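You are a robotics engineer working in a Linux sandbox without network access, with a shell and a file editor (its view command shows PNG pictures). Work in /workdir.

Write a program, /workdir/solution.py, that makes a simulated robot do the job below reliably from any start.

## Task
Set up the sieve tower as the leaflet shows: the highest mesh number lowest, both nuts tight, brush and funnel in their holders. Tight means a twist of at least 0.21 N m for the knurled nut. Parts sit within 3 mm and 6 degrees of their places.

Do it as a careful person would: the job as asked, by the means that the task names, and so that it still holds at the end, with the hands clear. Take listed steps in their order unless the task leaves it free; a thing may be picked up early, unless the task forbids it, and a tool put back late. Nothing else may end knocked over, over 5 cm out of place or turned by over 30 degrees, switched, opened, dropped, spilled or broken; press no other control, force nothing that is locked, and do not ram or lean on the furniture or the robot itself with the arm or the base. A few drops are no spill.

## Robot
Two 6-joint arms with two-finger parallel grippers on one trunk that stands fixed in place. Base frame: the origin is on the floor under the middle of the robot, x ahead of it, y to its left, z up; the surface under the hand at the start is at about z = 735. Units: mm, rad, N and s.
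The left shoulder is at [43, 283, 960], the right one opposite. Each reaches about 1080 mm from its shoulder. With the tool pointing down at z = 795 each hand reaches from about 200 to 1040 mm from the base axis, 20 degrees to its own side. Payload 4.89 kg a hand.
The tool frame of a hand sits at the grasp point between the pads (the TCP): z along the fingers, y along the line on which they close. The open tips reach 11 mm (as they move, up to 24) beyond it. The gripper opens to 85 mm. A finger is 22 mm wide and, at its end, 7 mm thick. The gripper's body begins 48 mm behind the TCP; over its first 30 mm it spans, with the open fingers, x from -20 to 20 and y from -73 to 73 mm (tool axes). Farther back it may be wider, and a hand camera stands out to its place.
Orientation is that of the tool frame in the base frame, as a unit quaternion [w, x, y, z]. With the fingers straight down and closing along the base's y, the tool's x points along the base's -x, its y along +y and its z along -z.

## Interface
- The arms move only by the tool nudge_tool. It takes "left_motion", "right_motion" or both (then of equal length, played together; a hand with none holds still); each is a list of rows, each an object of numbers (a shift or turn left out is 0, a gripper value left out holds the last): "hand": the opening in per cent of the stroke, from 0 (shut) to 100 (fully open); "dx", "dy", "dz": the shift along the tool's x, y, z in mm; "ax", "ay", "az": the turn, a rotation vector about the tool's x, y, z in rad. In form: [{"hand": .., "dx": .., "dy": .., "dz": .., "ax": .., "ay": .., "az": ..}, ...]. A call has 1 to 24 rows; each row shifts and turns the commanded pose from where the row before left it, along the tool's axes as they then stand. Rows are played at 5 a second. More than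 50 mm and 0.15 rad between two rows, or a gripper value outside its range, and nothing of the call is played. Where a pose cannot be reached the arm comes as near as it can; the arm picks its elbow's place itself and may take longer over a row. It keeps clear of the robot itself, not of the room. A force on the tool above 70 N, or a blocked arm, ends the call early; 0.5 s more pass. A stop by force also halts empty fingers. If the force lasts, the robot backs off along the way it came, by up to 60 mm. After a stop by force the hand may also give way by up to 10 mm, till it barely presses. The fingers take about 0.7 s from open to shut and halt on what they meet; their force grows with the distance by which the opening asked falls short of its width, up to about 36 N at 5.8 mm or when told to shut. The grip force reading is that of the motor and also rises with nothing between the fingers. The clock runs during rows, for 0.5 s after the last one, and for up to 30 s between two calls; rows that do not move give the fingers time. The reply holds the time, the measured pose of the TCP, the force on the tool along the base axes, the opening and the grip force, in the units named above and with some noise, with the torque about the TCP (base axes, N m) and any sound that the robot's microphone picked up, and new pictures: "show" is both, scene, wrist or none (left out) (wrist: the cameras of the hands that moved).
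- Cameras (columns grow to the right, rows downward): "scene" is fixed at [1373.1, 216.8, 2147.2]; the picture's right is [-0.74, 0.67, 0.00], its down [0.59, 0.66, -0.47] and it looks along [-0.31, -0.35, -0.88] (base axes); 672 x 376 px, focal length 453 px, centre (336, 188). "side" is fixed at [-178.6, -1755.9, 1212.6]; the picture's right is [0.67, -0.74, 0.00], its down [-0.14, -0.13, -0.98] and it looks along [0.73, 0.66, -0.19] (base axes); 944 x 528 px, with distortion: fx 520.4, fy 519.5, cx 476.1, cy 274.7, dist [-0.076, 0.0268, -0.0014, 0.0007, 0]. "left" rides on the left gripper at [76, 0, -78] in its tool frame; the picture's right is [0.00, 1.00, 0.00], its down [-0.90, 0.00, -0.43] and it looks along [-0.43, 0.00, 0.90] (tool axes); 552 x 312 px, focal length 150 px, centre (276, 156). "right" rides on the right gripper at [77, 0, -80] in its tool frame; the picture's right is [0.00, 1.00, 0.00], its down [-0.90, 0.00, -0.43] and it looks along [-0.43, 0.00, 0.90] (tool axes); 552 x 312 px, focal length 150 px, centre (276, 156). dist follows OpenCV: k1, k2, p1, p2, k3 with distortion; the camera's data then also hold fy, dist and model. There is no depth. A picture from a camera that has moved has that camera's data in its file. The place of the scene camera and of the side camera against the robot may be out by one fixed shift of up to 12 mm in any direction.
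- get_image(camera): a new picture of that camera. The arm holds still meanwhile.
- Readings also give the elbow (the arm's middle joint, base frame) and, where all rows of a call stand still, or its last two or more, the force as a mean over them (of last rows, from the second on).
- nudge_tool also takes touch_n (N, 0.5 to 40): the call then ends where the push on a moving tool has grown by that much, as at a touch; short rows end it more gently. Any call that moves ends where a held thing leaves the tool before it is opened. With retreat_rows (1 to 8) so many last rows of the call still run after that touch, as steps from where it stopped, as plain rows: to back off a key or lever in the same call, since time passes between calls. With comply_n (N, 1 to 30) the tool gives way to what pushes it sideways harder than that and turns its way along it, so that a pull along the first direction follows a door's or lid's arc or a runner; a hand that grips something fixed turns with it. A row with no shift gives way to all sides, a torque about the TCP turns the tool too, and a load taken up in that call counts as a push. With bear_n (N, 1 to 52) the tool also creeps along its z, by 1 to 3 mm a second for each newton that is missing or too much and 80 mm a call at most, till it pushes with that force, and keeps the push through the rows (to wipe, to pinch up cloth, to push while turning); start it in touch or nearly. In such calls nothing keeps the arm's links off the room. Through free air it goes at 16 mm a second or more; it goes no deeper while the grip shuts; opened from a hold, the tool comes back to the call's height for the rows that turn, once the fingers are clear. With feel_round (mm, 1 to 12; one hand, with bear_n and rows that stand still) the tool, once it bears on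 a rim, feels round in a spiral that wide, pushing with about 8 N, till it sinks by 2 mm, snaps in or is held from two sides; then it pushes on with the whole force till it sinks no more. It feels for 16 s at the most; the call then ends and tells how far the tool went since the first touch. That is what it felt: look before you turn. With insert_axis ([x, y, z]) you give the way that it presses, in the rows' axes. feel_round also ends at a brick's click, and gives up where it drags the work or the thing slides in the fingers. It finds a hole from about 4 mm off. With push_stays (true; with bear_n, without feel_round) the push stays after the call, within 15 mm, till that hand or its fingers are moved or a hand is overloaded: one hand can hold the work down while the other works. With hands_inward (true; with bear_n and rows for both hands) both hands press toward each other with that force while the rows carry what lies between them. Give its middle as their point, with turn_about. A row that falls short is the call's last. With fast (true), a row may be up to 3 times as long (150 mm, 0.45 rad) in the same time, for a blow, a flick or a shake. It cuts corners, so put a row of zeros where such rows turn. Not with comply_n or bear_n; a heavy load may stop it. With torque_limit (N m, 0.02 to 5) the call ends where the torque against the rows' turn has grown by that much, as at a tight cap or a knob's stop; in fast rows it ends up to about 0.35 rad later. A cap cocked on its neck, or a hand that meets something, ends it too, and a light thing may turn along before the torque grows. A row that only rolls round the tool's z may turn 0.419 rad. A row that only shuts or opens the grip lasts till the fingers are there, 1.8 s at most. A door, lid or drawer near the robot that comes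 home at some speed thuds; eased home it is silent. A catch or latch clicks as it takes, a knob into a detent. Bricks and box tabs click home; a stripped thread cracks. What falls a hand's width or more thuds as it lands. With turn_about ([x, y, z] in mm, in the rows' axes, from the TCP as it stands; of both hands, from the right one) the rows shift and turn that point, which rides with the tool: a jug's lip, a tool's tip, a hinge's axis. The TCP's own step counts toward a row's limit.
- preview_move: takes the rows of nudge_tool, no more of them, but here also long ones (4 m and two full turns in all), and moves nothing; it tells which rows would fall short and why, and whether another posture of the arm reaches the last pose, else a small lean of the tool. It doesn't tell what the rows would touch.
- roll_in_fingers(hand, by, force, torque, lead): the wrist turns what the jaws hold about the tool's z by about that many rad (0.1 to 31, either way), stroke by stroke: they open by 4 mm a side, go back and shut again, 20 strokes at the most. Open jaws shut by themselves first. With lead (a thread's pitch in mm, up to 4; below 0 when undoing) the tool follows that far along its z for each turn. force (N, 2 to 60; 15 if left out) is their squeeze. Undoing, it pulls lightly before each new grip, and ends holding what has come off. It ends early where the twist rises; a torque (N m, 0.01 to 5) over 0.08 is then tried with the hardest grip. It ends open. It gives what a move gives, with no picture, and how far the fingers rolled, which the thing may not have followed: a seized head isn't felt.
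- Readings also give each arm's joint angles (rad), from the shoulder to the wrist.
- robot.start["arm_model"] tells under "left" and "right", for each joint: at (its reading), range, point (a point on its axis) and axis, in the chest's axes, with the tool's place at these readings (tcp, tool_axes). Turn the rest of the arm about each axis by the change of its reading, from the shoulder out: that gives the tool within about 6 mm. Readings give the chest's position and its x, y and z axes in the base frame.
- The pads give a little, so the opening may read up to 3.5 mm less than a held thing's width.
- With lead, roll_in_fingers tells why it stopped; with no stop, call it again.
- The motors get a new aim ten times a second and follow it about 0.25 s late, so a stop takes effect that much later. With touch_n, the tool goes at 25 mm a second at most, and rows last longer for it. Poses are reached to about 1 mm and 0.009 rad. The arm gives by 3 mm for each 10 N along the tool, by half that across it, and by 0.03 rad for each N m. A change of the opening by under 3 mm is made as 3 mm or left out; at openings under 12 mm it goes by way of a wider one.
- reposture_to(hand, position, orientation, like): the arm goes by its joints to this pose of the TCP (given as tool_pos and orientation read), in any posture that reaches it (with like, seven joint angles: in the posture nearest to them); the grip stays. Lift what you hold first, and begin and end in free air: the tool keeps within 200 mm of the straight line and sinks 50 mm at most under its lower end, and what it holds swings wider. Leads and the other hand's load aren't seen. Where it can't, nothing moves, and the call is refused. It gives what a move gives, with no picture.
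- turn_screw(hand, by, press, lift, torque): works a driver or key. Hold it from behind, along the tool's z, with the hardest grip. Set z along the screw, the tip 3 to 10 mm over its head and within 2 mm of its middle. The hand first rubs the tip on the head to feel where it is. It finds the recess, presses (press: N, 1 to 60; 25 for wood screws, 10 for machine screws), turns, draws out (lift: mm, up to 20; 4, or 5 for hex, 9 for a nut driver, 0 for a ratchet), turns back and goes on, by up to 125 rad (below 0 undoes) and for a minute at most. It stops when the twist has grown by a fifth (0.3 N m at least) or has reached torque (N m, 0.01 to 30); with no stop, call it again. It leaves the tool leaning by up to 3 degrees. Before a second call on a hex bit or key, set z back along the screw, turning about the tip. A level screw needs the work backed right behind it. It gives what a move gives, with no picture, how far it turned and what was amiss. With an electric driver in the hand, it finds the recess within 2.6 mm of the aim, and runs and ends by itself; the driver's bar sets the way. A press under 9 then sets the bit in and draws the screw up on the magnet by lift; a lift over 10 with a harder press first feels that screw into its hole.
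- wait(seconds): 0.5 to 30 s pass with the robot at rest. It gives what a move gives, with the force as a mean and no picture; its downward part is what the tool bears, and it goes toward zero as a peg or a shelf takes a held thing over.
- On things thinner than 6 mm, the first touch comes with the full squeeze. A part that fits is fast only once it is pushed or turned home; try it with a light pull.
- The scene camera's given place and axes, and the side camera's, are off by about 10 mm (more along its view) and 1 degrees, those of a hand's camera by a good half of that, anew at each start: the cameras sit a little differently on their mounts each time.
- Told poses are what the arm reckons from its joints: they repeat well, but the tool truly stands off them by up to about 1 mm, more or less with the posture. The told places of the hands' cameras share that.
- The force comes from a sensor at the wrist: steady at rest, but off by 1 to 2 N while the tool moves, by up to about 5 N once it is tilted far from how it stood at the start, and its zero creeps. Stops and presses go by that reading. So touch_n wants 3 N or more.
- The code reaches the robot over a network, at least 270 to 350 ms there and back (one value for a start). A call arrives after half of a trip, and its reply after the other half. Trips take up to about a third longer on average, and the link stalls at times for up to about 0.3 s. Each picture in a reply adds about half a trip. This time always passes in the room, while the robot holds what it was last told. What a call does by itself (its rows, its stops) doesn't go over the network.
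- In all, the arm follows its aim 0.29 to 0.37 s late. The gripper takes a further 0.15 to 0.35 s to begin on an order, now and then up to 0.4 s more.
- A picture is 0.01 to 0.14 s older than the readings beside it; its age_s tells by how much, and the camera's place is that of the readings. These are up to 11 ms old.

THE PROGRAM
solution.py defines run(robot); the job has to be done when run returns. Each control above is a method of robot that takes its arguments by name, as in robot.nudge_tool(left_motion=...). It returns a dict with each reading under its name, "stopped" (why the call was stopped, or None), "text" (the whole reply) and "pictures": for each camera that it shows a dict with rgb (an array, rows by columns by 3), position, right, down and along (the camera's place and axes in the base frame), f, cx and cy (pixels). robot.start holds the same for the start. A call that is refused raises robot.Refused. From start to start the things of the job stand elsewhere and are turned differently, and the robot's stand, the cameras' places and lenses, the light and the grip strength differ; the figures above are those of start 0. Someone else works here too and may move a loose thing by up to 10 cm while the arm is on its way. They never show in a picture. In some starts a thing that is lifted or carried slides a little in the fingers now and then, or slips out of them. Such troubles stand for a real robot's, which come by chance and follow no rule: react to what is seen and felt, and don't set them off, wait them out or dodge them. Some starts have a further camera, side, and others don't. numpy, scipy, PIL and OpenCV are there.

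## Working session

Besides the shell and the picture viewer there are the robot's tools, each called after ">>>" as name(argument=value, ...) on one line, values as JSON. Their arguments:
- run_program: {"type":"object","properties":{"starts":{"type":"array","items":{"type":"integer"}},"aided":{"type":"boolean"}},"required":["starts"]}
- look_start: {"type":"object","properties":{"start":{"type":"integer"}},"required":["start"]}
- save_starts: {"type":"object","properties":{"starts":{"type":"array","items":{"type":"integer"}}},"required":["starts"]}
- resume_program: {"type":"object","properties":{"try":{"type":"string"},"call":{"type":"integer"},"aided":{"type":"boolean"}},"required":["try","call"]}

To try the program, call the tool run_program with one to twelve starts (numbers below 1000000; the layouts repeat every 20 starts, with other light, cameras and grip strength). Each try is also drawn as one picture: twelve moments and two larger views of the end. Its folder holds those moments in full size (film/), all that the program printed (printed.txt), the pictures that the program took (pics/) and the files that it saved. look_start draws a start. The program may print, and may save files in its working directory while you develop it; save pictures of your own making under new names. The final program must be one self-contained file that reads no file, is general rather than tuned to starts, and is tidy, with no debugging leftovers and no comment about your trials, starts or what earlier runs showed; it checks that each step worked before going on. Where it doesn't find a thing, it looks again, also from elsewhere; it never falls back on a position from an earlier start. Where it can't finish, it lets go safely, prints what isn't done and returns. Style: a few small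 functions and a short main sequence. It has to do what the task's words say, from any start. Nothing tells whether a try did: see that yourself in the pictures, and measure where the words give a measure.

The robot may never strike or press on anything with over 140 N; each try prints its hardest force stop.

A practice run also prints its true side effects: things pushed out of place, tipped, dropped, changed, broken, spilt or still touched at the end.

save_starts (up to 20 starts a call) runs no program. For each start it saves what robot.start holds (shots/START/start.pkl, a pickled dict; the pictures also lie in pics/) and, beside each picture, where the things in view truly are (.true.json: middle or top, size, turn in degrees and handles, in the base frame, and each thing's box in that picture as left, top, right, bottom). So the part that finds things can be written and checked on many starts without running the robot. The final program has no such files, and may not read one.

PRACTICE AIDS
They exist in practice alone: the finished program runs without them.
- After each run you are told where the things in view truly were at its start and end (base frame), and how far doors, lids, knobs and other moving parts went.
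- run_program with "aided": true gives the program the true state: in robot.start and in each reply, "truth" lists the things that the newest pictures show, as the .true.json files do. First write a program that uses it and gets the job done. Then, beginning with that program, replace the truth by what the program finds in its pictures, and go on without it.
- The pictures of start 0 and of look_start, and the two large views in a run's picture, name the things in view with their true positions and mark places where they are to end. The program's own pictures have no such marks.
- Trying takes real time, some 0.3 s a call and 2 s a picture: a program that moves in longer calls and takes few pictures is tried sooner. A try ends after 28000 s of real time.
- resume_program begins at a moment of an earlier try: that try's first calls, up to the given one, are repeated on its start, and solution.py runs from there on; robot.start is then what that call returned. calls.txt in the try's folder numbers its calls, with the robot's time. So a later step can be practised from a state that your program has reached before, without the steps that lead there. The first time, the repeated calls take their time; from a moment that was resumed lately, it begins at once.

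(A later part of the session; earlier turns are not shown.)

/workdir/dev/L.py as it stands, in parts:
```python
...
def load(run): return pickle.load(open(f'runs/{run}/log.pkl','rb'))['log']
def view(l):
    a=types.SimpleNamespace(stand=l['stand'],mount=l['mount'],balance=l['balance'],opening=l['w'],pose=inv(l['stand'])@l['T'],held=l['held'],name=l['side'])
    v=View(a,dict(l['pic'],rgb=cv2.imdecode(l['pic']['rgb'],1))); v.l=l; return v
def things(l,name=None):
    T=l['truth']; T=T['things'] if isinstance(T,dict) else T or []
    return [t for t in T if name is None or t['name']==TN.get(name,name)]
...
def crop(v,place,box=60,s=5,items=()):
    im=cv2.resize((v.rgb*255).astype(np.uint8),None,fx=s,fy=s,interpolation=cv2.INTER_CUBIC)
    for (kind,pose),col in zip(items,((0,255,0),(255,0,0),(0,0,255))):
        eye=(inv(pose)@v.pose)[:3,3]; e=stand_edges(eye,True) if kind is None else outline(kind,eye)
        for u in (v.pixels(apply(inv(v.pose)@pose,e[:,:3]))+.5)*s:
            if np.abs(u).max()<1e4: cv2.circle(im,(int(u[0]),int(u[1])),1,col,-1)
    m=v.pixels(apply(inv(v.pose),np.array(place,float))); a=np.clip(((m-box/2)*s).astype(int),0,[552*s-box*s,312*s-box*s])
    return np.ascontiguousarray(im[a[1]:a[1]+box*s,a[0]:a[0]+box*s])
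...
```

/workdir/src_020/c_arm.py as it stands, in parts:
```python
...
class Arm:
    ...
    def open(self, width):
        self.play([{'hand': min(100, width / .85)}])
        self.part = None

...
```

>>> run_program(starts=[40,42,44,45,46,48,52,59,58,47,53,57], aided=true)

```text
start 40: the program ran to its end; ended at 2553 s after 1011 calls; force stops 0; side effects: none; picture: runs/020_start40/film.png
truly, at the start (base frame, mm): catch pan middle [591.0, 222.0, 759.0], turned -100.0 degrees; purple sieve middle [614.0, 416.0, 757.0], turned -74.0 degrees; blue sieve middle [812.0, 398.0, 757.0], turned 78.0 degrees; teal sieve middle [531.0, 309.0, 757.0], turned 26.0 degrees; green sieve middle [720.0, 423.0, 757.0], turned 54.0 degrees; yellow sieve middle [528.0, 408.0, 757.0], turned 78.0 degrees; orange sieve middle [715.0, 207.0, 757.0], turned -117.0 degrees; red sieve middle [579.0, 128.0, 757.0], turned 108.0 degrees; sieve lid middle [536.0, -101.0, 758.0], turned -88.0 degrees; clamp bar middle [660.0, -202.0, 752.0], turned -86.0 degrees; rubber buffer middle [583.0, -239.0, 753.0], turned 88.0 degrees; rubber buffer middle [535.0, -252.0, 753.0], turned -16.0 degrees; sieve brush middle [730.0, -257.0, 795.0], turned -90.0 degrees; powder funnel middle [803.0, -102.0, 780.0], turned -90.0 degrees; knurled nut middle [805.0, -259.0, 753.0], turned 167.0 degrees; knurled nut middle [600.0, -315.0, 753.0], turned 116.0 degrees
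truly, at the end (base frame, mm): catch pan middle [727.0, 48.0, 776.0], turned -60.0 degrees; purple sieve middle [727.0, 48.0, 794.0], turned -27.0 degrees; blue sieve middle [727.0, 48.0, 809.0], turned 123.0 degrees; teal sieve middle [727.0, 48.0, 824.0], turned 72.0 degrees; green sieve middle [726.0, 48.0, 838.0], turned 98.0 degrees; yellow sieve middle [726.0, 47.0, 853.0], turned 124.0 degrees; orange sieve middle [727.0, 48.0, 868.0], turned -41.0 degrees; red sieve middle [727.0, 48.0, 883.0], turned 153.0 degrees; sieve lid middle [727.0, 49.0, 900.0], turned -42.0 degrees; clamp bar middle [727.0, 48.0, 918.0], turned 90.0 degrees; rubber buffer middle [726.0, 118.0, 929.0], turned 178.0 degrees; rubber buffer middle [726.0, -22.0, 929.0], turned 134.0 degrees; sieve brush middle [670.0, 113.0, 811.0], turned -74.0 degrees; powder funnel middle [670.0, -18.0, 796.0], turned -149.0 degrees; knurled nut middle [726.0, 118.0, 942.0], turned -153.0 degrees; knurled nut middle [726.0, -22.0, 942.0], turned 96.0 degrees
The sieve tower is set up.

start 42: the program ran to its end; ended at 2545 s after 1036 calls; force stops 0; side effects: none; picture: runs/020_start42/film.png
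truly, at the start (base frame, mm): catch pan middle [307.0, 121.0, 759.0], turned 127.0 degrees; purple sieve middle [529.0, 390.0, 757.0], turned -91.0 degrees; blue sieve middle [551.0, 290.0, 757.0], turned 0.0 degrees; teal sieve middle [330.0, 300.0, 757.0], turned -85.0 degrees; green sieve middle [425.0, 293.0, 757.0], turned 73.0 degrees; yellow sieve middle [371.0, 427.0, 757.0], turned -34.0 degrees; orange sieve middle [522.0, 208.0, 757.0], turned -85.0 degrees; red sieve middle [426.0, 208.0, 757.0], turned -76.0 degrees; sieve lid middle [283.0, 28.0, 758.0], turned -80.0 degrees; clamp bar middle [410.0, -202.0, 752.0], turned -86.0 degrees; rubber buffer middle [289.0, -167.0, 753.0], turned -59.0 degrees; rubber buffer middle [515.0, -239.0, 753.0], turned 110.0 degrees; sieve brush middle [480.0, -257.0, 795.0], turned -90.0 degrees; powder funnel middle [553.0, -102.0, 780.0], turned -90.0 degrees; knurled nut middle [503.0, -341.0, 753.0], turned -52.0 degrees; knurled nut middle [322.0, -300.0, 753.0], turned -111.0 degrees
truly, at the end (base frame, mm): catch pan middle [476.0, 47.0, 776.0], turned 174.0 degrees; purple sieve middle [476.0, 47.0, 794.0], turned -44.0 degrees; blue sieve middle [476.0, 47.0, 809.0], turned -44.0 degrees; teal sieve middle [476.0, 47.0, 824.0], turned -39.0 degrees; green sieve middle [477.0, 47.0, 838.0], turned 119.0 degrees; yellow sieve middle [477.0, 47.0, 853.0], turned 11.0 degrees; orange sieve middle [477.0, 47.0, 868.0], turned -55.0 degrees; red sieve middle [477.0, 48.0, 883.0], turned -31.0 degrees; sieve lid middle [477.0, 48.0, 900.0], turned -34.0 degrees; clamp bar middle [476.0, 49.0, 918.0], turned 90.0 degrees; rubber buffer middle [476.0, -22.0, 929.0], turned 113.0 degrees; rubber buffer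 middle [493.0, 128.0, 769.0], turned -81.0 degrees; sieve brush middle [420.0, 114.0, 811.0], turned -91.0 degrees; powder funnel middle [420.0, -19.0, 796.0], turned -142.0 degrees; knurled nut middle [476.0, 118.0, 942.0], turned -37.0 degrees; knurled nut middle [476.0, -22.0, 942.0], turned -124.0 degrees
The sieve tower is set up.

start 44: the program ran to its end; ended at 2546 s after 1045 calls; force stops 0; side effects: none; picture: runs/020_start44/film.png
truly, at the start (base frame, mm): catch pan middle [399.0, 215.0, 759.0], turned -78.0 degrees; purple sieve middle [476.0, 300.0, 757.0], turned -76.0 degrees; blue sieve middle [580.0, 349.0, 757.0], turned -17.0 degrees; teal sieve middle [380.0, 300.0, 757.0], turned -85.0 degrees; green sieve middle [476.0, 392.0, 757.0], turned -76.0 degrees; yellow sieve middle [386.0, 379.0, 757.0], turned 5.0 degrees; orange sieve middle [572.0, 208.0, 757.0], turned -85.0 degrees; red sieve middle [372.0, 120.0, 757.0], turned -80.0 degrees; sieve lid middle [326.0, -53.0, 758.0], turned -67.0 degrees; clamp bar middle [456.0, -145.0, 752.0], turned -162.0 degrees; rubber buffer middle [379.0, -295.0, 753.0], turned 13.0 degrees; rubber buffer middle [582.0, -168.0, 753.0], turned 59.0 degrees; sieve brush middle [530.0, -257.0, 795.0], turned -90.0 degrees; powder funnel middle [603.0, -102.0, 780.0], turned -90.0 degrees; knurled nut middle [557.0, -302.0, 753.0], turned 133.0 degrees; knurled nut middle [365.0, -230.0, 753.0], turned 0.0 degrees
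truly, at the end (base frame, mm): catch pan middle [527.0, 48.0, 776.0], turned -137.0 degrees; purple sieve middle [527.0, 49.0, 794.0], turned -120.0 degrees; blue sieve middle [526.0, 49.0, 809.0], turned 30.0 degrees; teal sieve middle [527.0, 49.0, 824.0], turned -84.0 degrees; green sieve middle [527.0, 49.0, 838.0], turned -30.0 degrees; yellow sieve middle [527.0, 49.0, 853.0], turned 52.0 degrees; orange sieve middle [527.0, 48.0, 868.0], turned -54.0 degrees; red sieve middle [527.0, 48.0, 883.0], turned -35.0 degrees; sieve lid middle [527.0, 47.0, 900.0], turned -22.0 degrees; clamp bar middle [526.0, 48.0, 918.0], turned -90.0 degrees; rubber buffer middle [527.0, 118.0, 929.0], turned 158.0 degrees; rubber buffer middle [527.0, -22.0, 929.0], turned 66.0 degrees; sieve brush middle [470.0, 114.0, 811.0], turned -120.0 degrees; powder funnel middle [469.0, -18.0, 796.0], turned -147.0 degrees; knurled nut middle [526.0, 118.0, 942.0], turned 143.0 degrees; knurled nut middle [526.0, -22.0, 942.0], turned -10.0 degrees
left buffer: stopped in row 8 (right hand): the held thing left the tool; the commanded pose is now the measured one
brush: the held thing left the tool
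The sieve tower is set up.

start 45: the program ran to its end; ended at 2583 s after 1085 calls; force stops 0; side effects: none; picture: runs/020_start45/film.png
truly, at the start (base frame, mm): catch pan middle [454.0, 208.0, 759.0], turned 85.0 degrees; purple sieve middle [476.0, 300.0, 757.0], turned -76.0 degrees; blue sieve middle [579.0, 321.0, 757.0], turned 6.0 degrees; teal sieve middle [361.0, 315.0, 757.0], turned 178.0 degrees; green sieve middle [516.0, 416.0, 757.0], turned 48.0 degrees; yellow sieve middle [386.0, 439.0, 757.0], turned -164.0 degrees; orange sieve middle [386.0, 52.0, 757.0], turned 136.0 degrees; red sieve middle [561.0, 203.0, 757.0], turned -133.0 degrees; sieve lid middle [347.0, -106.0, 758.0], turned -98.0 degrees; clamp bar middle [402.0, -323.0, 752.0], turned 165.0 degrees; rubber buffer middle [401.0, -218.0, 753.0], turned 88.0 degrees; rubber buffer middle [337.0, -188.0, 753.0], turned 105.0 degrees; sieve brush middle [530.0, -257.0, 795.0], turned -90.0 degrees; powder funnel middle [513.0, -107.0, 780.0], turned 150.0 degrees; knurled nut middle [449.0, -247.0, 753.0], turned -98.0 degrees; knurled nut middle [585.0, -237.0, 753.0], turned 64.0 degrees
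truly, at the end (base frame, mm): catch pan middle [526.0, 48.0, 776.0], turned 131.0 degrees; purple sieve middle [526.0, 48.0, 794.0], turned -30.0 degrees; blue sieve middle [527.0, 48.0, 809.0], turned 54.0 degrees; teal sieve middle [527.0, 48.0, 824.0], turned -135.0 degrees; green sieve middle [527.0, 48.0, 838.0], turned 93.0 degrees; yellow sieve middle [526.0, 47.0, 853.0], turned -118.0 degrees; orange sieve middle [526.0, 48.0, 868.0], turned -178.0 degrees; red sieve middle [526.0, 48.0, 883.0], turned -101.0 degrees; sieve lid middle [526.0, 49.0, 900.0], turned -33.0 degrees; clamp bar middle [527.0, 49.0, 918.0], turned -90.0 degrees; rubber buffer middle [526.0, 118.0, 929.0], turned -180.0 degrees; rubber buffer middle [526.0, -22.0, 929.0], turned -91.0 degrees; sieve brush middle [469.0, 114.0, 811.0], turned -93.0 degrees; powder funnel middle [470.0, -18.0, 796.0], turned 119.0 degrees; knurled nut middle [526.0, -22.0, 942.0], turned -111.0 degrees; knurled nut middle [526.0, 118.0, 942.0], turned -7.0 degrees
sieve 200: the sieve 200 is not seen between the fingers
lid: the held thing left the tool
funnel: the held thing left the tool
brush: the held thing left the tool
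The sieve tower is set up.

start 46: the program ran to its end; ended at 3153 s after 1304 calls; force stops 0; side effects: none; picture: runs/020_start46/film.png
truly, at the start (base frame, mm): catch pan middle [478.0, 259.0, 759.0], turned -44.0 degrees; purple sieve middle [441.0, 355.0, 757.0], turned -88.0 degrees; blue sieve middle [564.0, 481.0, 757.0], turned 107.0 degrees; teal sieve middle [318.0, 350.0, 755.0], turned 107.0 degrees; green sieve middle [573.0, 388.0, 757.0], turned -59.0 degrees; yellow sieve middle [394.0, 440.0, 757.0], turned -86.0 degrees; orange sieve middle [380.0, 240.0, 757.0], turned -90.0 degrees; red sieve middle [399.0, 150.0, 757.0], turned -1.0 degrees; sieve lid middle [328.0, 20.0, 758.0], turned -127.0 degrees; clamp bar middle [460.0, -119.0, 752.0], turned 113.0 degrees; rubber buffer middle [576.0, -288.0, 753.0], turned -66.0 degrees; rubber buffer middle [481.0, -301.0, 753.0], turned -120.0 degrees; sieve brush middle [530.0, -207.0, 795.0], turned -90.0 degrees; powder funnel middle [603.0, -52.0, 780.0], turned -90.0 degrees; knurled nut middle [369.0, -199.0, 753.0], turned -81.0 degrees; knurled nut middle [384.0, -266.0, 753.0], turned 71.0 degrees
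truly, at the end (base frame, mm): catch pan middle [526.0, 97.0, 776.0], turned -86.0 degrees; purple sieve middle [526.0, 97.0, 794.0], turned -42.0 degrees; blue sieve middle [527.0, 97.0, 809.0], turned 152.0 degrees; teal sieve middle [527.0, 97.0, 824.0], turned 153.0 degrees; green sieve middle [528.0, 97.0, 838.0], turned -13.0 degrees; yellow sieve middle [527.0, 97.0, 853.0], turned -38.0 degrees; orange sieve middle [527.0, 97.0, 868.0], turned -43.0 degrees; red sieve middle [527.0, 98.0, 883.0], turned 45.0 degrees; sieve lid middle [527.0, 98.0, 900.0], turned -81.0 degrees; clamp bar middle [527.0, 97.0, 918.0], turned -90.0 degrees; rubber buffer middle [527.0, 28.0, 929.0], turned 22.0 degrees; rubber buffer middle [526.0, 168.0, 929.0], turned -23.0 degrees; sieve brush middle [386.0, 98.0, 754.0], turned 151.0 degrees; powder funnel middle [470.0, 31.0, 796.0], turned -145.0 degrees; knurled nut middle [526.0, 28.0, 942.0], turned -93.0 degrees; knurled nut middle [526.0, 168.0, 942.0], turned 56.0 degrees
clamp bar: the held thing left the tool
brush: the held thing left the tool
brush: something is in the way
Not done: brush

start 48: the program ran to its end; ended at 2890 s after 1222 calls; force stops 0; side effects: none; picture: runs/020_start48/film.png
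truly, at the start (base frame, mm): catch pan middle [443.0, 225.0, 759.0], turned 109.0 degrees; purple sieve middle [586.0, 433.0, 757.0], turned 37.0 degrees; blue sieve middle [710.0, 419.0, 757.0], turned -82.0 degrees; teal sieve middle [431.0, 399.0, 757.0], turned -39.0 degrees; green sieve middle [644.0, 525.0, 757.0], turned -87.0 degrees; yellow sieve middle [476.0, 554.0, 755.0], turned -134.0 degrees; orange sieve middle [697.0, 320.0, 757.0], turned 161.0 degrees; red sieve middle [470.0, 92.0, 757.0], turned 72.0 degrees; sieve lid middle [453.0, 1.0, 758.0], turned -4.0 degrees; clamp bar middle [568.0, -53.0, 752.0], turned 87.0 degrees; rubber buffer middle [568.0, -179.0, 753.0], turned -23.0 degrees; rubber buffer middle [504.0, -190.0, 753.0], turned -60.0 degrees; sieve brush middle [630.0, -157.0, 795.0], turned -90.0 degrees; powder funnel middle [703.0, -2.0, 780.0], turned -90.0 degrees; knurled nut middle [504.0, -106.0, 753.0], turned 48.0 degrees; knurled nut middle [645.0, -251.0, 753.0], turned -121.0 degrees
truly, at the end (base frame, mm): catch pan middle [626.0, 149.0, 776.0], turned 64.0 degrees; purple sieve middle [627.0, 149.0, 794.0], turned 84.0 degrees; blue sieve middle [627.0, 148.0, 809.0], turned -36.0 degrees; teal sieve middle [627.0, 148.0, 824.0], turned 6.0 degrees; green sieve middle [627.0, 148.0, 838.0], turned -41.0 degrees; yellow sieve middle [627.0, 148.0, 853.0], turned -175.0 degrees; orange sieve middle [626.0, 148.0, 868.0], turned -152.0 degrees; red sieve middle [626.0, 148.0, 883.0], turned 119.0 degrees; sieve lid middle [625.0, 147.0, 900.0], turned 70.0 degrees; clamp bar middle [626.0, 148.0, 918.0], turned 90.0 degrees; rubber buffer middle [626.0, 78.0, 929.0], turned 98.0 degrees; rubber buffer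 middle [626.0, 218.0, 929.0], turned 28.0 degrees; sieve brush middle [570.0, 214.0, 811.0], turned -90.0 degrees; powder funnel middle [741.0, -52.0, 754.0], turned 93.0 degrees; knurled nut middle [626.0, 78.0, 942.0], turned 35.0 degrees; knurled nut middle [626.0, 218.0, 942.0], turned -102.0 degrees
lid: the held thing left the tool
funnel: the held thing left the tool
Not done: funnel

start 52: the program ran to its end; ended at 3223 s after 1337 calls; force stops 0; side effects: none; picture: runs/020_start52/film.png
truly, at the start (base frame, mm): catch pan middle [588.0, 170.0, 759.0], turned -54.0 degrees; purple sieve middle [630.0, 305.0, 757.0], turned 0.0 degrees; blue sieve middle [802.0, 356.0, 757.0], turned 8.0 degrees; teal sieve middle [518.0, 299.0, 755.0], turned 68.0 degrees; green sieve middle [707.0, 396.0, 757.0], turned -55.0 degrees; yellow sieve middle [537.0, 406.0, 757.0], turned -50.0 degrees; orange sieve middle [772.0, 208.0, 757.0], turned -85.0 degrees; red sieve middle [601.0, 37.0, 757.0], turned -90.0 degrees; sieve lid middle [580.0, -112.0, 758.0], turned -90.0 degrees; clamp bar middle [571.0, -310.0, 752.0], turned -152.0 degrees; rubber buffer middle [594.0, -199.0, 753.0], turned -146.0 degrees; rubber buffer middle [785.0, -336.0, 753.0], turned 3.0 degrees; sieve brush middle [730.0, -257.0, 795.0], turned -90.0 degrees; powder funnel middle [803.0, -102.0, 780.0], turned -90.0 degrees; knurled nut middle [639.0, -131.0, 753.0], turned 103.0 degrees; knurled nut middle [719.0, -314.0, 753.0], turned 30.0 degrees
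truly, at the end (base frame, mm): catch pan middle [727.0, 48.0, 776.0], turned -96.0 degrees; purple sieve middle [727.0, 48.0, 794.0], turned 45.0 degrees; blue sieve middle [727.0, 48.0, 809.0], turned 58.0 degrees; teal sieve middle [727.0, 48.0, 824.0], turned 112.0 degrees; green sieve middle [727.0, 49.0, 838.0], turned -10.0 degrees; yellow sieve middle [727.0, 48.0, 853.0], turned -3.0 degrees; orange sieve middle [727.0, 48.0, 868.0], turned -39.0 degrees; red sieve middle [726.0, 48.0, 883.0], turned -45.0 degrees; sieve lid middle [726.0, 49.0, 900.0], turned -46.0 degrees; clamp bar middle [726.0, 48.0, 918.0], turned -90.0 degrees; rubber buffer middle [726.0, -21.0, 929.0], turned -59.0 degrees; rubber buffer middle [727.0, 118.0, 929.0], turned 93.0 degrees; sieve brush middle [670.0, 115.0, 811.0], turned -122.0 degrees; powder funnel middle [670.0, -17.0, 796.0], turned 162.0 degrees; knurled nut middle [726.0, -22.0, 942.0], turned 92.0 degrees; knurled nut middle [726.0, 118.0, 942.0], turned 77.0 degrees
clamp bar: the held thing left the tool
funnel: the held thing left the tool
brush: the held thing left the tool
The sieve tower is set up.

start 59: the program ran to its end; ended at 2848 s after 1156 calls; force stops 0; side effects: none; picture: runs/020_start59/film.png
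truly, at the start (base frame, mm): catch pan middle [455.0, 3.0, 759.0], turned 50.0 degrees; purple sieve middle [615.0, 292.0, 757.0], turned 178.0 degrees; blue sieve middle [734.0, 356.0, 757.0], turned 169.0 degrees; teal sieve middle [480.0, 300.0, 757.0], turned -85.0 degrees; green sieve middle [583.0, 417.0, 757.0], turned -165.0 degrees; yellow sieve middle [442.0, 394.0, 757.0], turned 25.0 degrees; orange sieve middle [672.0, 208.0, 757.0], turned -85.0 degrees; red sieve middle [514.0, 206.0, 757.0], turned -51.0 degrees; sieve lid middle [433.0, 112.0, 758.0], turned 165.0 degrees; clamp bar middle [560.0, -339.0, 752.0], turned 168.0 degrees; rubber buffer middle [614.0, -220.0, 753.0], turned -9.0 degrees; rubber buffer middle [455.0, -145.0, 753.0], turned 58.0 degrees; sieve brush middle [630.0, -257.0, 795.0], turned -90.0 degrees; powder funnel middle [703.0, -102.0, 780.0], turned -90.0 degrees; knurled nut middle [692.0, -281.0, 753.0], turned 68.0 degrees; knurled nut middle [635.0, -152.0, 753.0], turned -27.0 degrees
truly, at the end (base frame, mm): catch pan middle [626.0, 47.0, 776.0], turned 29.0 degrees; purple sieve middle [626.0, 47.0, 794.0], turned 126.0 degrees; blue sieve middle [626.0, 48.0, 809.0], turned 124.0 degrees; teal sieve middle [626.0, 48.0, 824.0], turned -38.0 degrees; green sieve middle [626.0, 48.0, 838.0], turned -120.0 degrees; yellow sieve middle [626.0, 47.0, 853.0], turned 65.0 degrees; orange sieve middle [626.0, 48.0, 868.0], turned -40.0 degrees; red sieve middle [626.0, 48.0, 883.0], turned -5.0 degrees; sieve lid middle [626.0, 47.0, 900.0], turned -149.0 degrees; clamp bar middle [625.0, 48.0, 918.0], turned -90.0 degrees; rubber buffer middle [625.0, 118.0, 929.0], turned 124.0 degrees; rubber buffer middle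 [626.0, -22.0, 929.0], turned 151.0 degrees; sieve brush middle [570.0, 114.0, 811.0], turned -90.0 degrees; powder funnel middle [570.0, -17.0, 796.0], turned -160.0 degrees; knurled nut middle [626.0, 118.0, 942.0], turned 46.0 degrees; knurled nut middle [626.0, -22.0, 942.0], turned -37.0 degrees
catch pan: stopped in row 3 (right hand): the held thing left the tool; the commanded pose is now the measured one
funnel: the held thing left the tool
The sieve tower is set up.

start 58: the program ran to its end; ended at 3235 s after 1403 calls; force stops 0; side effects: none; picture: runs/020_start58/film.png
truly, at the start (base frame, mm): catch pan middle [447.0, 18.0, 759.0], turned -174.0 degrees; purple sieve middle [527.0, 412.0, 757.0], turned 91.0 degrees; blue sieve middle [698.0, 502.0, 757.0], turned 143.0 degrees; teal sieve middle [437.0, 413.0, 757.0], turned -117.0 degrees; green sieve middle [701.0, 400.0, 757.0], turned -113.0 degrees; yellow sieve middle [456.0, 520.0, 757.0], turned -127.0 degrees; orange sieve middle [672.0, 308.0, 757.0], turned -85.0 degrees; red sieve middle [446.0, 276.0, 757.0], turned -104.0 degrees; sieve lid middle [416.0, 123.0, 756.0], turned -118.0 degrees; clamp bar middle [560.0, -102.0, 752.0], turned -86.0 degrees; rubber buffer middle [459.0, -189.0, 753.0], turned 149.0 degrees; rubber buffer middle [710.0, -78.0, 753.0], turned 175.0 degrees; sieve brush middle [630.0, -157.0, 795.0], turned -90.0 degrees; powder funnel middle [703.0, -2.0, 780.0], turned -90.0 degrees; knurled nut middle [607.0, -72.0, 753.0], turned -9.0 degrees; knurled nut middle [666.0, -227.0, 753.0], turned 35.0 degrees
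truly, at the end (base frame, mm): catch pan middle [627.0, 148.0, 776.0], turned 141.0 degrees; purple sieve middle [627.0, 149.0, 794.0], turned 137.0 degrees; blue sieve middle [627.0, 149.0, 809.0], turned -172.0 degrees; teal sieve middle [627.0, 149.0, 824.0], turned -72.0 degrees; green sieve middle [626.0, 149.0, 838.0], turned -67.0 degrees; yellow sieve middle [626.0, 148.0, 853.0], turned -94.0 degrees; orange sieve middle [626.0, 149.0, 868.0], turned -56.0 degrees; red sieve middle [626.0, 149.0, 883.0], turned -60.0 degrees; sieve lid middle [626.0, 149.0, 900.0], turned -80.0 degrees; clamp bar middle [627.0, 149.0, 918.0], turned 88.0 degrees; rubber buffer middle [625.0, 78.0, 929.0], turned -115.0 degrees; rubber buffer middle [628.0, 218.0, 929.0], turned -68.0 degrees; sieve brush middle [486.0, 149.0, 754.0], turned 156.0 degrees; powder funnel middle [569.0, 83.0, 796.0], turned -142.0 degrees; knurled nut middle [625.0, 78.0, 942.0], turned 12.0 degrees; knurled nut middle [628.0, 218.0, 942.0], turned 40.0 degrees
lid: the held thing left the tool
brush: the held thing left the tool
Not done: brush

start 47: the program ran to its end; ended at 2768 s after 1106 calls; force stops 0; side effects: none; picture: runs/020_start47/film.png
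truly, at the start (base frame, mm): catch pan middle [296.0, 266.0, 759.0], turned 47.0 degrees; purple sieve middle [426.0, 350.0, 757.0], turned -76.0 degrees; blue sieve middle [327.0, 493.0, 757.0], turned -12.0 degrees; teal sieve middle [520.0, 451.0, 757.0], turned 99.0 degrees; green sieve middle [426.0, 442.0, 757.0], turned -76.0 degrees; yellow sieve middle [301.0, 378.0, 757.0], turned -131.0 degrees; orange sieve middle [522.0, 258.0, 757.0], turned -85.0 degrees; red sieve middle [426.0, 258.0, 757.0], turned -76.0 degrees; sieve lid middle [282.0, 149.0, 758.0], turned -51.0 degrees; clamp bar middle [454.0, -91.0, 752.0], turned 24.0 degrees; rubber buffer middle [419.0, -286.0, 753.0], turned -64.0 degrees; rubber buffer middle [467.0, -248.0, 753.0], turned -54.0 degrees; sieve brush middle [480.0, -207.0, 795.0], turned -90.0 degrees; powder funnel middle [281.0, 60.0, 780.0], turned 123.0 degrees; knurled nut middle [323.0, -271.0, 753.0], turned 24.0 degrees; knurled nut middle [260.0, -208.0, 748.0], turned 96.0 degrees
truly, at the end (base frame, mm): catch pan middle [480.0, 90.0, 776.0], turned 89.0 degrees; purple sieve middle [481.0, 90.0, 794.0], turned -34.0 degrees; blue sieve middle [481.0, 91.0, 809.0], turned 121.0 degrees; teal sieve middle [480.0, 90.0, 824.0], turned 143.0 degrees; green sieve middle [480.0, 90.0, 838.0], turned -34.0 degrees; yellow sieve middle [481.0, 90.0, 853.0], turned 3.0 degrees; orange sieve middle [480.0, 90.0, 868.0], turned -58.0 degrees; red sieve middle [481.0, 90.0, 883.0], turned -34.0 degrees; sieve lid middle [481.0, 90.0, 900.0], turned -56.0 degrees; clamp bar middle [480.0, 91.0, 918.0], turned 86.0 degrees; rubber buffer middle [476.0, 21.0, 929.0], turned 18.0 degrees; rubber buffer middle [485.0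, 160.0, 929.0], turned -117.0 degrees; sieve brush middle [480.0, -207.0, 795.0], turned -90.0 degrees; powder funnel middle [281.0, 60.0, 780.0], turned 123.0 degrees; knurled nut middle [476.0, 21.0, 942.0], turned 7.0 degrees; knurled nut middle [260.0, -210.0, 748.0], turned 91.0 degrees
left nut: no way was found to grasp the left nut
left nut: no way was found to grasp the left nut
left nut: no way was found to grasp the left nut
left nut: the left nut cannot be set down as it is held
left nut: no way was found to grasp the left nut
left nut: no way was found to grasp the left nut
left nut: no way was found to grasp the left nut
left nut: no way was found to grasp the left nut
left nut: no way was found to grasp the left nut
left nut: no way was found to grasp the left nut
left nut: no way was found to grasp the left nut
left nut: no way was found to grasp the left nut
left nut: the left nut cannot be set down as it is held
left nut: the left nut cannot be set down as it is held
left nut: the left nut cannot be set down as it is held
left nut: the left nut cannot be set down as it is held
Stopped: the left nut could not be put in its place
Not done: left nut, funnel, brush

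start 53: the program ran to its end; ended at 2832 s after 1224 calls; force stops 0; side effects: none; picture: runs/020_start53/film.png
truly, at the start (base frame, mm): catch pan middle [377.0, 237.0, 759.0], turned -94.0 degrees; purple sieve middle [617.0, 446.0, 757.0], turned 153.0 degrees; blue sieve middle [508.0, 339.0, 757.0], turned -89.0 degrees; teal sieve middle [355.0, 333.0, 757.0], turned 75.0 degrees; green sieve middle [520.0, 481.0, 757.0], turned 31.0 degrees; yellow sieve middle [377.0, 505.0, 755.0], turned -170.0 degrees; orange sieve middle [600.0, 253.0, 757.0], turned 134.0 degrees; red sieve middle [453.0, 264.0, 757.0], turned -177.0 degrees; sieve lid middle [472.0, -55.0, 758.0], turned 167.0 degrees; clamp bar middle [581.0, -195.0, 752.0], turned 89.0 degrees; rubber buffer middle [485.0, -224.0, 753.0], turned 168.0 degrees; rubber buffer middle [313.0, -147.0, 745.0], turned -89.0 degrees; sieve brush middle [530.0, -207.0, 795.0], turned -90.0 degrees; powder funnel middle [603.0, -52.0, 780.0], turned -90.0 degrees; knurled nut middle [454.0, -297.0, 753.0], turned -118.0 degrees; knurled nut middle [328.0, -272.0, 753.0], turned 140.0 degrees
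truly, at the end (base frame, mm): catch pan middle [526.0, 98.0, 776.0], turned -138.0 degrees; purple sieve middle [527.0, 97.0, 794.0], turned 109.0 degrees; blue sieve middle [526.0, 97.0, 809.0], turned -133.0 degrees; teal sieve middle [526.0, 98.0, 824.0], turned 121.0 degrees; green sieve middle [526.0, 97.0, 838.0], turned 77.0 degrees; yellow sieve middle [526.0, 98.0, 853.0], turned -31.0 degrees; orange sieve middle [527.0, 98.0, 868.0], turned -180.0 degrees; red sieve middle [526.0, 98.0, 883.0], turned -130.0 degrees; sieve lid middle [526.0, 99.0, 900.0], turned -175.0 degrees; clamp bar middle [526.0, 99.0, 918.0], turned 90.0 degrees; rubber buffer middle [526.0, 28.0, 929.0], turned -112.0 degrees; rubber buffer middle [526.0, 168.0, 929.0], turned -22.0 degrees; sieve brush middle [470.0, 164.0, 811.0], turned -120.0 degrees; powder funnel middle [470.0, 32.0, 796.0], turned -105.0 degrees; knurled nut middle [526.0, 28.0, 942.0], turned -126.0 degrees; knurled nut middle [526.0, 168.0, 942.0], turned 171.0 degrees
sieve 325: the sieve 325 is not seen between the fingers
lid: the held thing left the tool
funnel: the held thing left the tool
brush: the brush is not seen between the fingers
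The sieve tower is set up.

start 57: the program ran to its end; ended at 2575 s after 1062 calls; force stops 0; side effects: none; picture: runs/020_start57/film.png
truly, at the start (base frame, mm): catch pan middle [394.0, -22.0, 759.0], turned 1.0 degrees; purple sieve middle [465.0, 274.0, 757.0], turned -34.0 degrees; blue sieve middle [619.0, 337.0, 757.0], turned -70.0 degrees; teal sieve middle [380.0, 300.0, 757.0], turned -85.0 degrees; green sieve middle [451.0, 392.0, 757.0], turned 1.0 degrees; yellow sieve middle [339.0, 435.0, 757.0], turned -127.0 degrees; orange sieve middle [572.0, 208.0, 757.0], turned -85.0 degrees; red sieve middle [403.0, 56.0, 757.0], turned -1.0 degrees; sieve lid middle [380.0, -112.0, 758.0], turned -90.0 degrees; clamp bar middle [475.0, -173.0, 752.0], turned 103.0 degrees; rubber buffer middle [382.0, -342.0, 753.0], turned 66.0 degrees; rubber buffer middle [312.0, -173.0, 745.0], turned 90.0 degrees; sieve brush middle [530.0, -257.0, 795.0], turned -90.0 degrees; powder funnel middle [603.0, -102.0, 780.0], turned -90.0 degrees; knurled nut middle [577.0, -251.0, 753.0], turned -168.0 degrees; knurled nut middle [420.0, -299.0, 753.0], turned -99.0 degrees
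truly, at the end (base frame, mm): catch pan middle [526.0, 49.0, 776.0], turned -89.0 degrees; purple sieve middle [526.0, 50.0, 794.0], turned 2.0 degrees; blue sieve middle [526.0, 50.0, 809.0], turned -25.0 degrees; teal sieve middle [526.0, 50.0, 824.0], turned -38.0 degrees; green sieve middle [526.0, 50.0, 838.0], turned 46.0 degrees; yellow sieve middle [526.0, 49.0, 853.0], turned -85.0 degrees; orange sieve middle [526.0, 49.0, 868.0], turned -40.0 degrees; red sieve middle [526.0, 49.0, 883.0], turned 44.0 degrees; sieve lid middle [526.0, 48.0, 900.0], turned -44.0 degrees; clamp bar middle [525.0, 49.0, 918.0], turned 90.0 degrees; rubber buffer middle [527.0, -22.0, 929.0], turned 158.0 degrees; rubber buffer middle [526.0, 119.0, 929.0], turned -113.0 degrees; sieve brush middle [470.0, 114.0, 811.0], turned -121.0 degrees; powder funnel middle [470.0, -17.0, 796.0], turned -149.0 degrees; knurled nut middle [526.0, 118.0, 942.0], turned -126.0 degrees; knurled nut middle [526.0, -22.0, 942.0], turned -113.0 degrees
clamp bar: the held thing left the tool
brush: the held thing left the tool
The sieve tower is set up.
```

```bash
cd /workdir; c(){ sed 's/  */ /g; s/; the commanded pose is now the measured one//; s/<run_path>.Trouble: //' | cut -c1-170; }; sed -n '/== left buffer/,/== funnel/p' runs/020_start42/dbg.txt | c; grep -h CURVE runs/020*/dbg.txt | c | tr '\n' ';'; grep -h -E 'SOUND.*crack' runs/020*/dbg.txt; grep -h END runs/020*/dbg.txt | c
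```

```text
== left buffer call 667 clock 1351 real 2137
 located [93, 94] right [ 39.1 -286.8 753. ] tilt 0 like 0.84 ex 0.74 err [ 0.2 -0. 0.7] truetilt 0 
 plan right to [-140. 0. 747.] angles [-0.1 34.4 0.2]
 picked 95 w 18.4 shift [0. 0.8 0. ] err [0.2 0.8 0.7] truetilt 0
 located [96, 97] right [-139.5 0.8 753. ] tilt 0 like 0.81 ex 0.76 err [-0.1 -0.2 0.7] truetilt 0 
 plan left to [ 0. 70. 923.] angles [ 0. -0. 0.2]
 picked 98 w 19.1 shift [0. 0. 0.] err [-1.1 -0.9 0.5] truetilt 0
 hold 99 w 19.1 change [0. 0. 0. 0. 0. 0.] err [-0.7 0. 0.4] truetilt 0 angles [-0.1 -0.2 90. ]
 seated touches 1 [0.] [0.2 0.4 0. ] F [-0.1, -1.8, 0.4]
 located [100, 101] left [ 0.8 69.8 929.2] tilt 0 like 0.72 ex 0.72 err [ 0.3 -1.1 0.7] truetilt 0 GOAL
== right nut call 753 clock 1537 real 2390
 located [102, 103] right [-153.7 -348. 753.5] tilt 0 like 0.88 ex 0.77 err [ 0.3 -0. 1.2] truetilt 0 
 plan right to [ 0. -70. 935.] angles [-0. -0. 0.5]
 picked 104 w 25.9 shift [ 0.1 0.6 -0. ] err [0.4 0.6 1.2] truetilt 0
 hold 105 w 25.9 change [0. 0. 0. 0. 0. 0.] err [-0.1 0.3 1. ] truetilt 1 angles [ 0.2 -0.1 0.2]
 seated touches 1 [7.9] [-0.3 -0.1 7.9] F [0.2, 0.2, 0.7]
 located [106, 107] right [ -0.4 -69.9 948.4] tilt 0 like 0.75 ex 0.75 err [-0. -0.1 0.1] truetilt 0 
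 roll [476.2, -21.9, 966.6] ['clock: 1711.2', 'fingers rolled: 17.802', 'strokes: 7']
 roll [476.3, -22.4, 963.5] ['clock: 1774.2', 'fingers rolled: 15.708', 'strokes: 6']
 roll [476.4, -22.1, 962.9] ['clock: 1810.7', 'fingers rolled: 4.224', 'strokes: 4', 'stopped: the twist at the wrist rose to the torque asked for']
 located [108, 109] right [ -0.2 -69.8 940.9] tilt 0 like 0.68 ex 0.70 err [ 0.1 0. -0.4] truetilt 0 GOAL
== left nut call 816 clock 1824 real 3314
 located [110, 111] right [ 27.5 -389.2 753.5] tilt 0 like 0.85 ex 0.72 err [ 0.5 -0.4 1.2] truetilt 0 
 plan right to [ 0. 70. 935.] angles [ -0. -0. -14.6]
 picked 112 w 27.7 shift [-0.3 0.3 -0. ] err [ 0.2 -0.1 1.2] truetilt 0
 hold 113 w 27.7 change [0. 0. 0. 0. 0. 0.] err [ 0.6 -0.4 0.5] truetilt 0 angles [-0. -0.2 -0.3]
 seated touches 1 [8.3] [ 0.1 -0. 8.3] F [0.2, 0.4, -0.3]
 located [114, 115] left [ 0.3 70.1 948.3] tilt 0 like 0.77 ex 0.76 err [-0.2 -0.8 -0.2] truetilt 0 
 roll [475.5, 117.9, 966.6] ['clock: 2010.8', 'fingers rolled: 18.675', 'strokes: 7']
 roll [475.1, 117.6, 962.2] ['clock: 2073.8', 'heard: thud', 'fingers rolled: 15.708', 'strokes: 6']
 SOUND 878 ['heard: thud']
 roll [475.5, 117.8, 962.1] ['clock: 2108.6', 'fingers rolled: 3.543', 'strokes: 4', 'stopped: the twist at the wrist rose to the torque asked for']
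 located [116, 117] left [ 0.3 70.4 940.6] tilt 0 like 0.71 ex 0.72 err [-0.2 -0.5 -0.9] truetilt 0 GOAL
== funnel call 886 clock 2122 real 4207
 CURVE right nut start (99.0, 942.0); CURVE 3 0.15 (102.0, 942.0); CURVE 3 0.21 (100.0, 942.0); CURVE 3 0.28 (98.0, 942.0); CURVE 3 0.35 (97.0, 942.0); CURVE 3 0.45 (97.0, 942.0); CURVE 3 0.6 (96.0, 942.0); CURVE left nut start (-160.0, 942.0); CURVE -1.5 1 (-72.0, 942.0); CURVE 3 0.07 (-149.0, 942.0); CURVE 3 0.14 (-149.0, 942.0); CURVE 3 0.21 (-150.0, 942.0); CURVE 3 0.28 (-153.0, 942.0); CURVE right nut start (-123.0, 942.0); CURVE 3 0.15 (-123.0, 942.0); CURVE 3 0.21 (-123.0, 942.0); CURVE 3 0.28 (-123.0, 942.0); CURVE 3 0.35 (-123.0, 942.0); CURVE 3 0.45 (-124.0, 942.0); CURVE 3 0.6 (-124.0, 942.0); CURVE left nut start (-37.0, 942.0); CURVE -1.5 1 (49.0, 942.0); CURVE 3 0.07 (-24.0, 942.0); CURVE 3 0.14 (-25.0, 942.0); CURVE 3 0.21 (-29.0, 942.0); CURVE 3 0.28 (-37.0, 942.0); CURVE right nut start (-9.0, 942.0); CURVE 3 0.15 (-9.0, 942.0); CURVE 3 0.21 (-9.0, 942.0); CURVE 3 0.28 (-9.0, 942.0); CURVE 3 0.35 (-10.0, 942.0); CURVE 3 0.45 (-10.0, 942.0); CURVE 3 0.6 (-11.0, 942.0); CURVE left nut start (139.0, 942.0); CURVE -1.5 1 (153.0, 942.0); CURVE 3 0.07 (152.0, 942.0); CURVE 3 0.14 (151.0, 942.0); CURVE 3 0.21 (147.0, 942.0); CURVE 3 0.28 (143.0, 942.0); CURVE right nut start (-34.0, 942.0); CURVE 3 0.15 (-31.0, 942.0); CURVE 3 0.21 (-34.0, 942.0); CURVE 3 0.28 (-36.0, 942.0); CURVE 3 0.35 (-36.0, 942.0); CURVE 3 0.45 (-36.0, 942.0); CURVE 3 0.6 (-37.0, 942.0); CURVE left nut start (40.0, 942.0); CURVE -1.5 1 (108.0, 942.0); CURVE 3 0.07 (52.0, 942.0); CURVE 3 0.14 (49.0, 942.0); CURVE 3 0.21 (48.0, 942.0); CURVE 3 0.28 (46.0, 942.0);END calls 1011 clock 2552 real 5610 pics 150 undone []
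END calls 1036 clock 2545 real 5369 pics 143 undone []
END calls 1045 clock 2546 real 5533 pics 146 undone []
END calls 1085 clock 2583 real 4880 pics 159 undone []
END calls 1304 clock 3153 real 6000 pics 174 undone ['brush']
END calls 1106 clock 2768 real 4891 pics 157 undone ['left nut', 'funnel', 'brush']
END calls 1222 clock 2889 real 5292 pics 196 undone ['funnel']
END calls 1337 clock 3223 real 5763 pics 223 undone []
END calls 1224 clock 2832 real 5218 pics 161 undone []
END calls 1062 clock 2575 real 4909 pics 139 undone []
END calls 1403 clock 3235 real 6164 pics 186 undone ['brush']
END calls 1156 clock 2848 real 5718 pics 162 undone []
```

```bash
cd /workdir && c(){ sed 's/  */ /g; s/; the commanded pose is now the measured one//; s/<run_path>.Trouble: //' | cut -c1-170; }; for s in 40 42; do grep -A22 'CURVE right nut start' runs/020_start$s/dbg.txt | c | sed "s/roll \[[^]]*\] \['clock: [0-9.]*', //; s/the twist at the wrist //" | paste - - | head -7; done; grep -n 'STAND' runs/020*/dbg.txt | c; export OMP_NUM_THREADS=1; python3 - <<'E'
exec(open('/workdir/dev/L.py').read())
L=load('020_start42'); ims=[]
for i in (100,101,114,115,116,117):
    print(i,[(t['centre'],t['tilt']) for t in things(L[i],'left buffer')]); ims.append(crop(view(L[i]),(0,70,925),80,3))
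cv2.imwrite('v/a.png',np.hstack(ims)[...,::-1])
E
sed -n '874,880p' runs/020_start42/calls.txt | cut -c1-200
```

```text
 CURVE right nut start (99.0, 942.0)	 'fingers rolled: 0.105', 'strokes: 2', 'stopped: rose to the torque asked for']
 CURVE 3 0.15 (102.0, 942.0)	 'fingers rolled: 0.0', 'strokes: 2', 'stopped: rose to the torque asked for']
 CURVE 3 0.21 (100.0, 942.0)	 'fingers rolled: 0.0', 'strokes: 2', 'stopped: rose to the torque asked for']
 CURVE 3 0.28 (98.0, 942.0)	 'fingers rolled: 0.0', 'strokes: 2', 'stopped: rose to the torque asked for']
 CURVE 3 0.35 (97.0, 942.0)	 'fingers rolled: 0.0', 'strokes: 2', 'stopped: rose to the torque asked for']
 CURVE 3 0.45 (97.0, 942.0)	 'fingers rolled: 1.955', 'strokes: 5', 'stopped: rose to the torque asked for']
 CURVE 3 0.6 (96.0, 942.0)	 CURVE left nut start (-160.0, 942.0)
 CURVE right nut start (-123.0, 942.0)	 'fingers rolled: 0.157', 'strokes: 2', 'stopped: rose to the torque asked for']
 CURVE 3 0.15 (-123.0, 942.0)	 'fingers rolled: 0.0', 'strokes: 2', 'stopped: rose to the torque asked for']
 CURVE 3 0.21 (-123.0, 942.0)	 'fingers rolled: 0.0', 'strokes: 2', 'stopped: rose to the torque asked for']
 CURVE 3 0.28 (-123.0, 942.0)	 'fingers rolled: 0.0', 'strokes: 2', 'stopped: rose to the torque asked for']
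 CURVE 3 0.35 (-123.0, 942.0)	 'fingers rolled: 2.321', 'strokes: 4', 'stopped: rose to the torque asked for']
 CURVE 3 0.45 (-124.0, 942.0)	 'fingers rolled: 3.002', 'strokes: 3']
 CURVE 3 0.6 (-124.0, 942.0)	 CURVE left nut start (-37.0, 942.0)
runs/020_start47/dbg.txt:123: STAND moved [ 6.6 -3.8 0. 0. 0. -5.4]
runs/020_start47/dbg.txt:130: STAND moved [-0.9 -2.7 -0. 0. 0. -2.8]
100 [([476.0, -22.0, 929.0], 0), ([476.0, 118.0, 929.0], 0)]
101 [([476.0, -22.0, 929.0], 0), ([476.0, 118.0, 929.0], 0)]
114 [([476.0, -22.0, 929.0], 0), ([477.0, 118.0, 929.0], 0)]
115 [([476.0, -22.0, 929.0], 0), ([477.0, 118.0, 929.0], 0)]
116 [([476.0, -22.0, 929.0], 0), ([493.0, 128.0, 769.0], 0)]
117 [([476.0, -22.0, 929.0], 0), ([493.0, 128.0, 769.0], 0)]
874 1942.4 s nudge_tool
875 1943.6 s nudge_tool
876 1944.8 s nudge_tool
877 2010.8 s roll_in_fingers
878 2073.8 s roll_in_fingers
879 2108.6 s roll_in_fingers
880 2110.4 s nudge_tool
```

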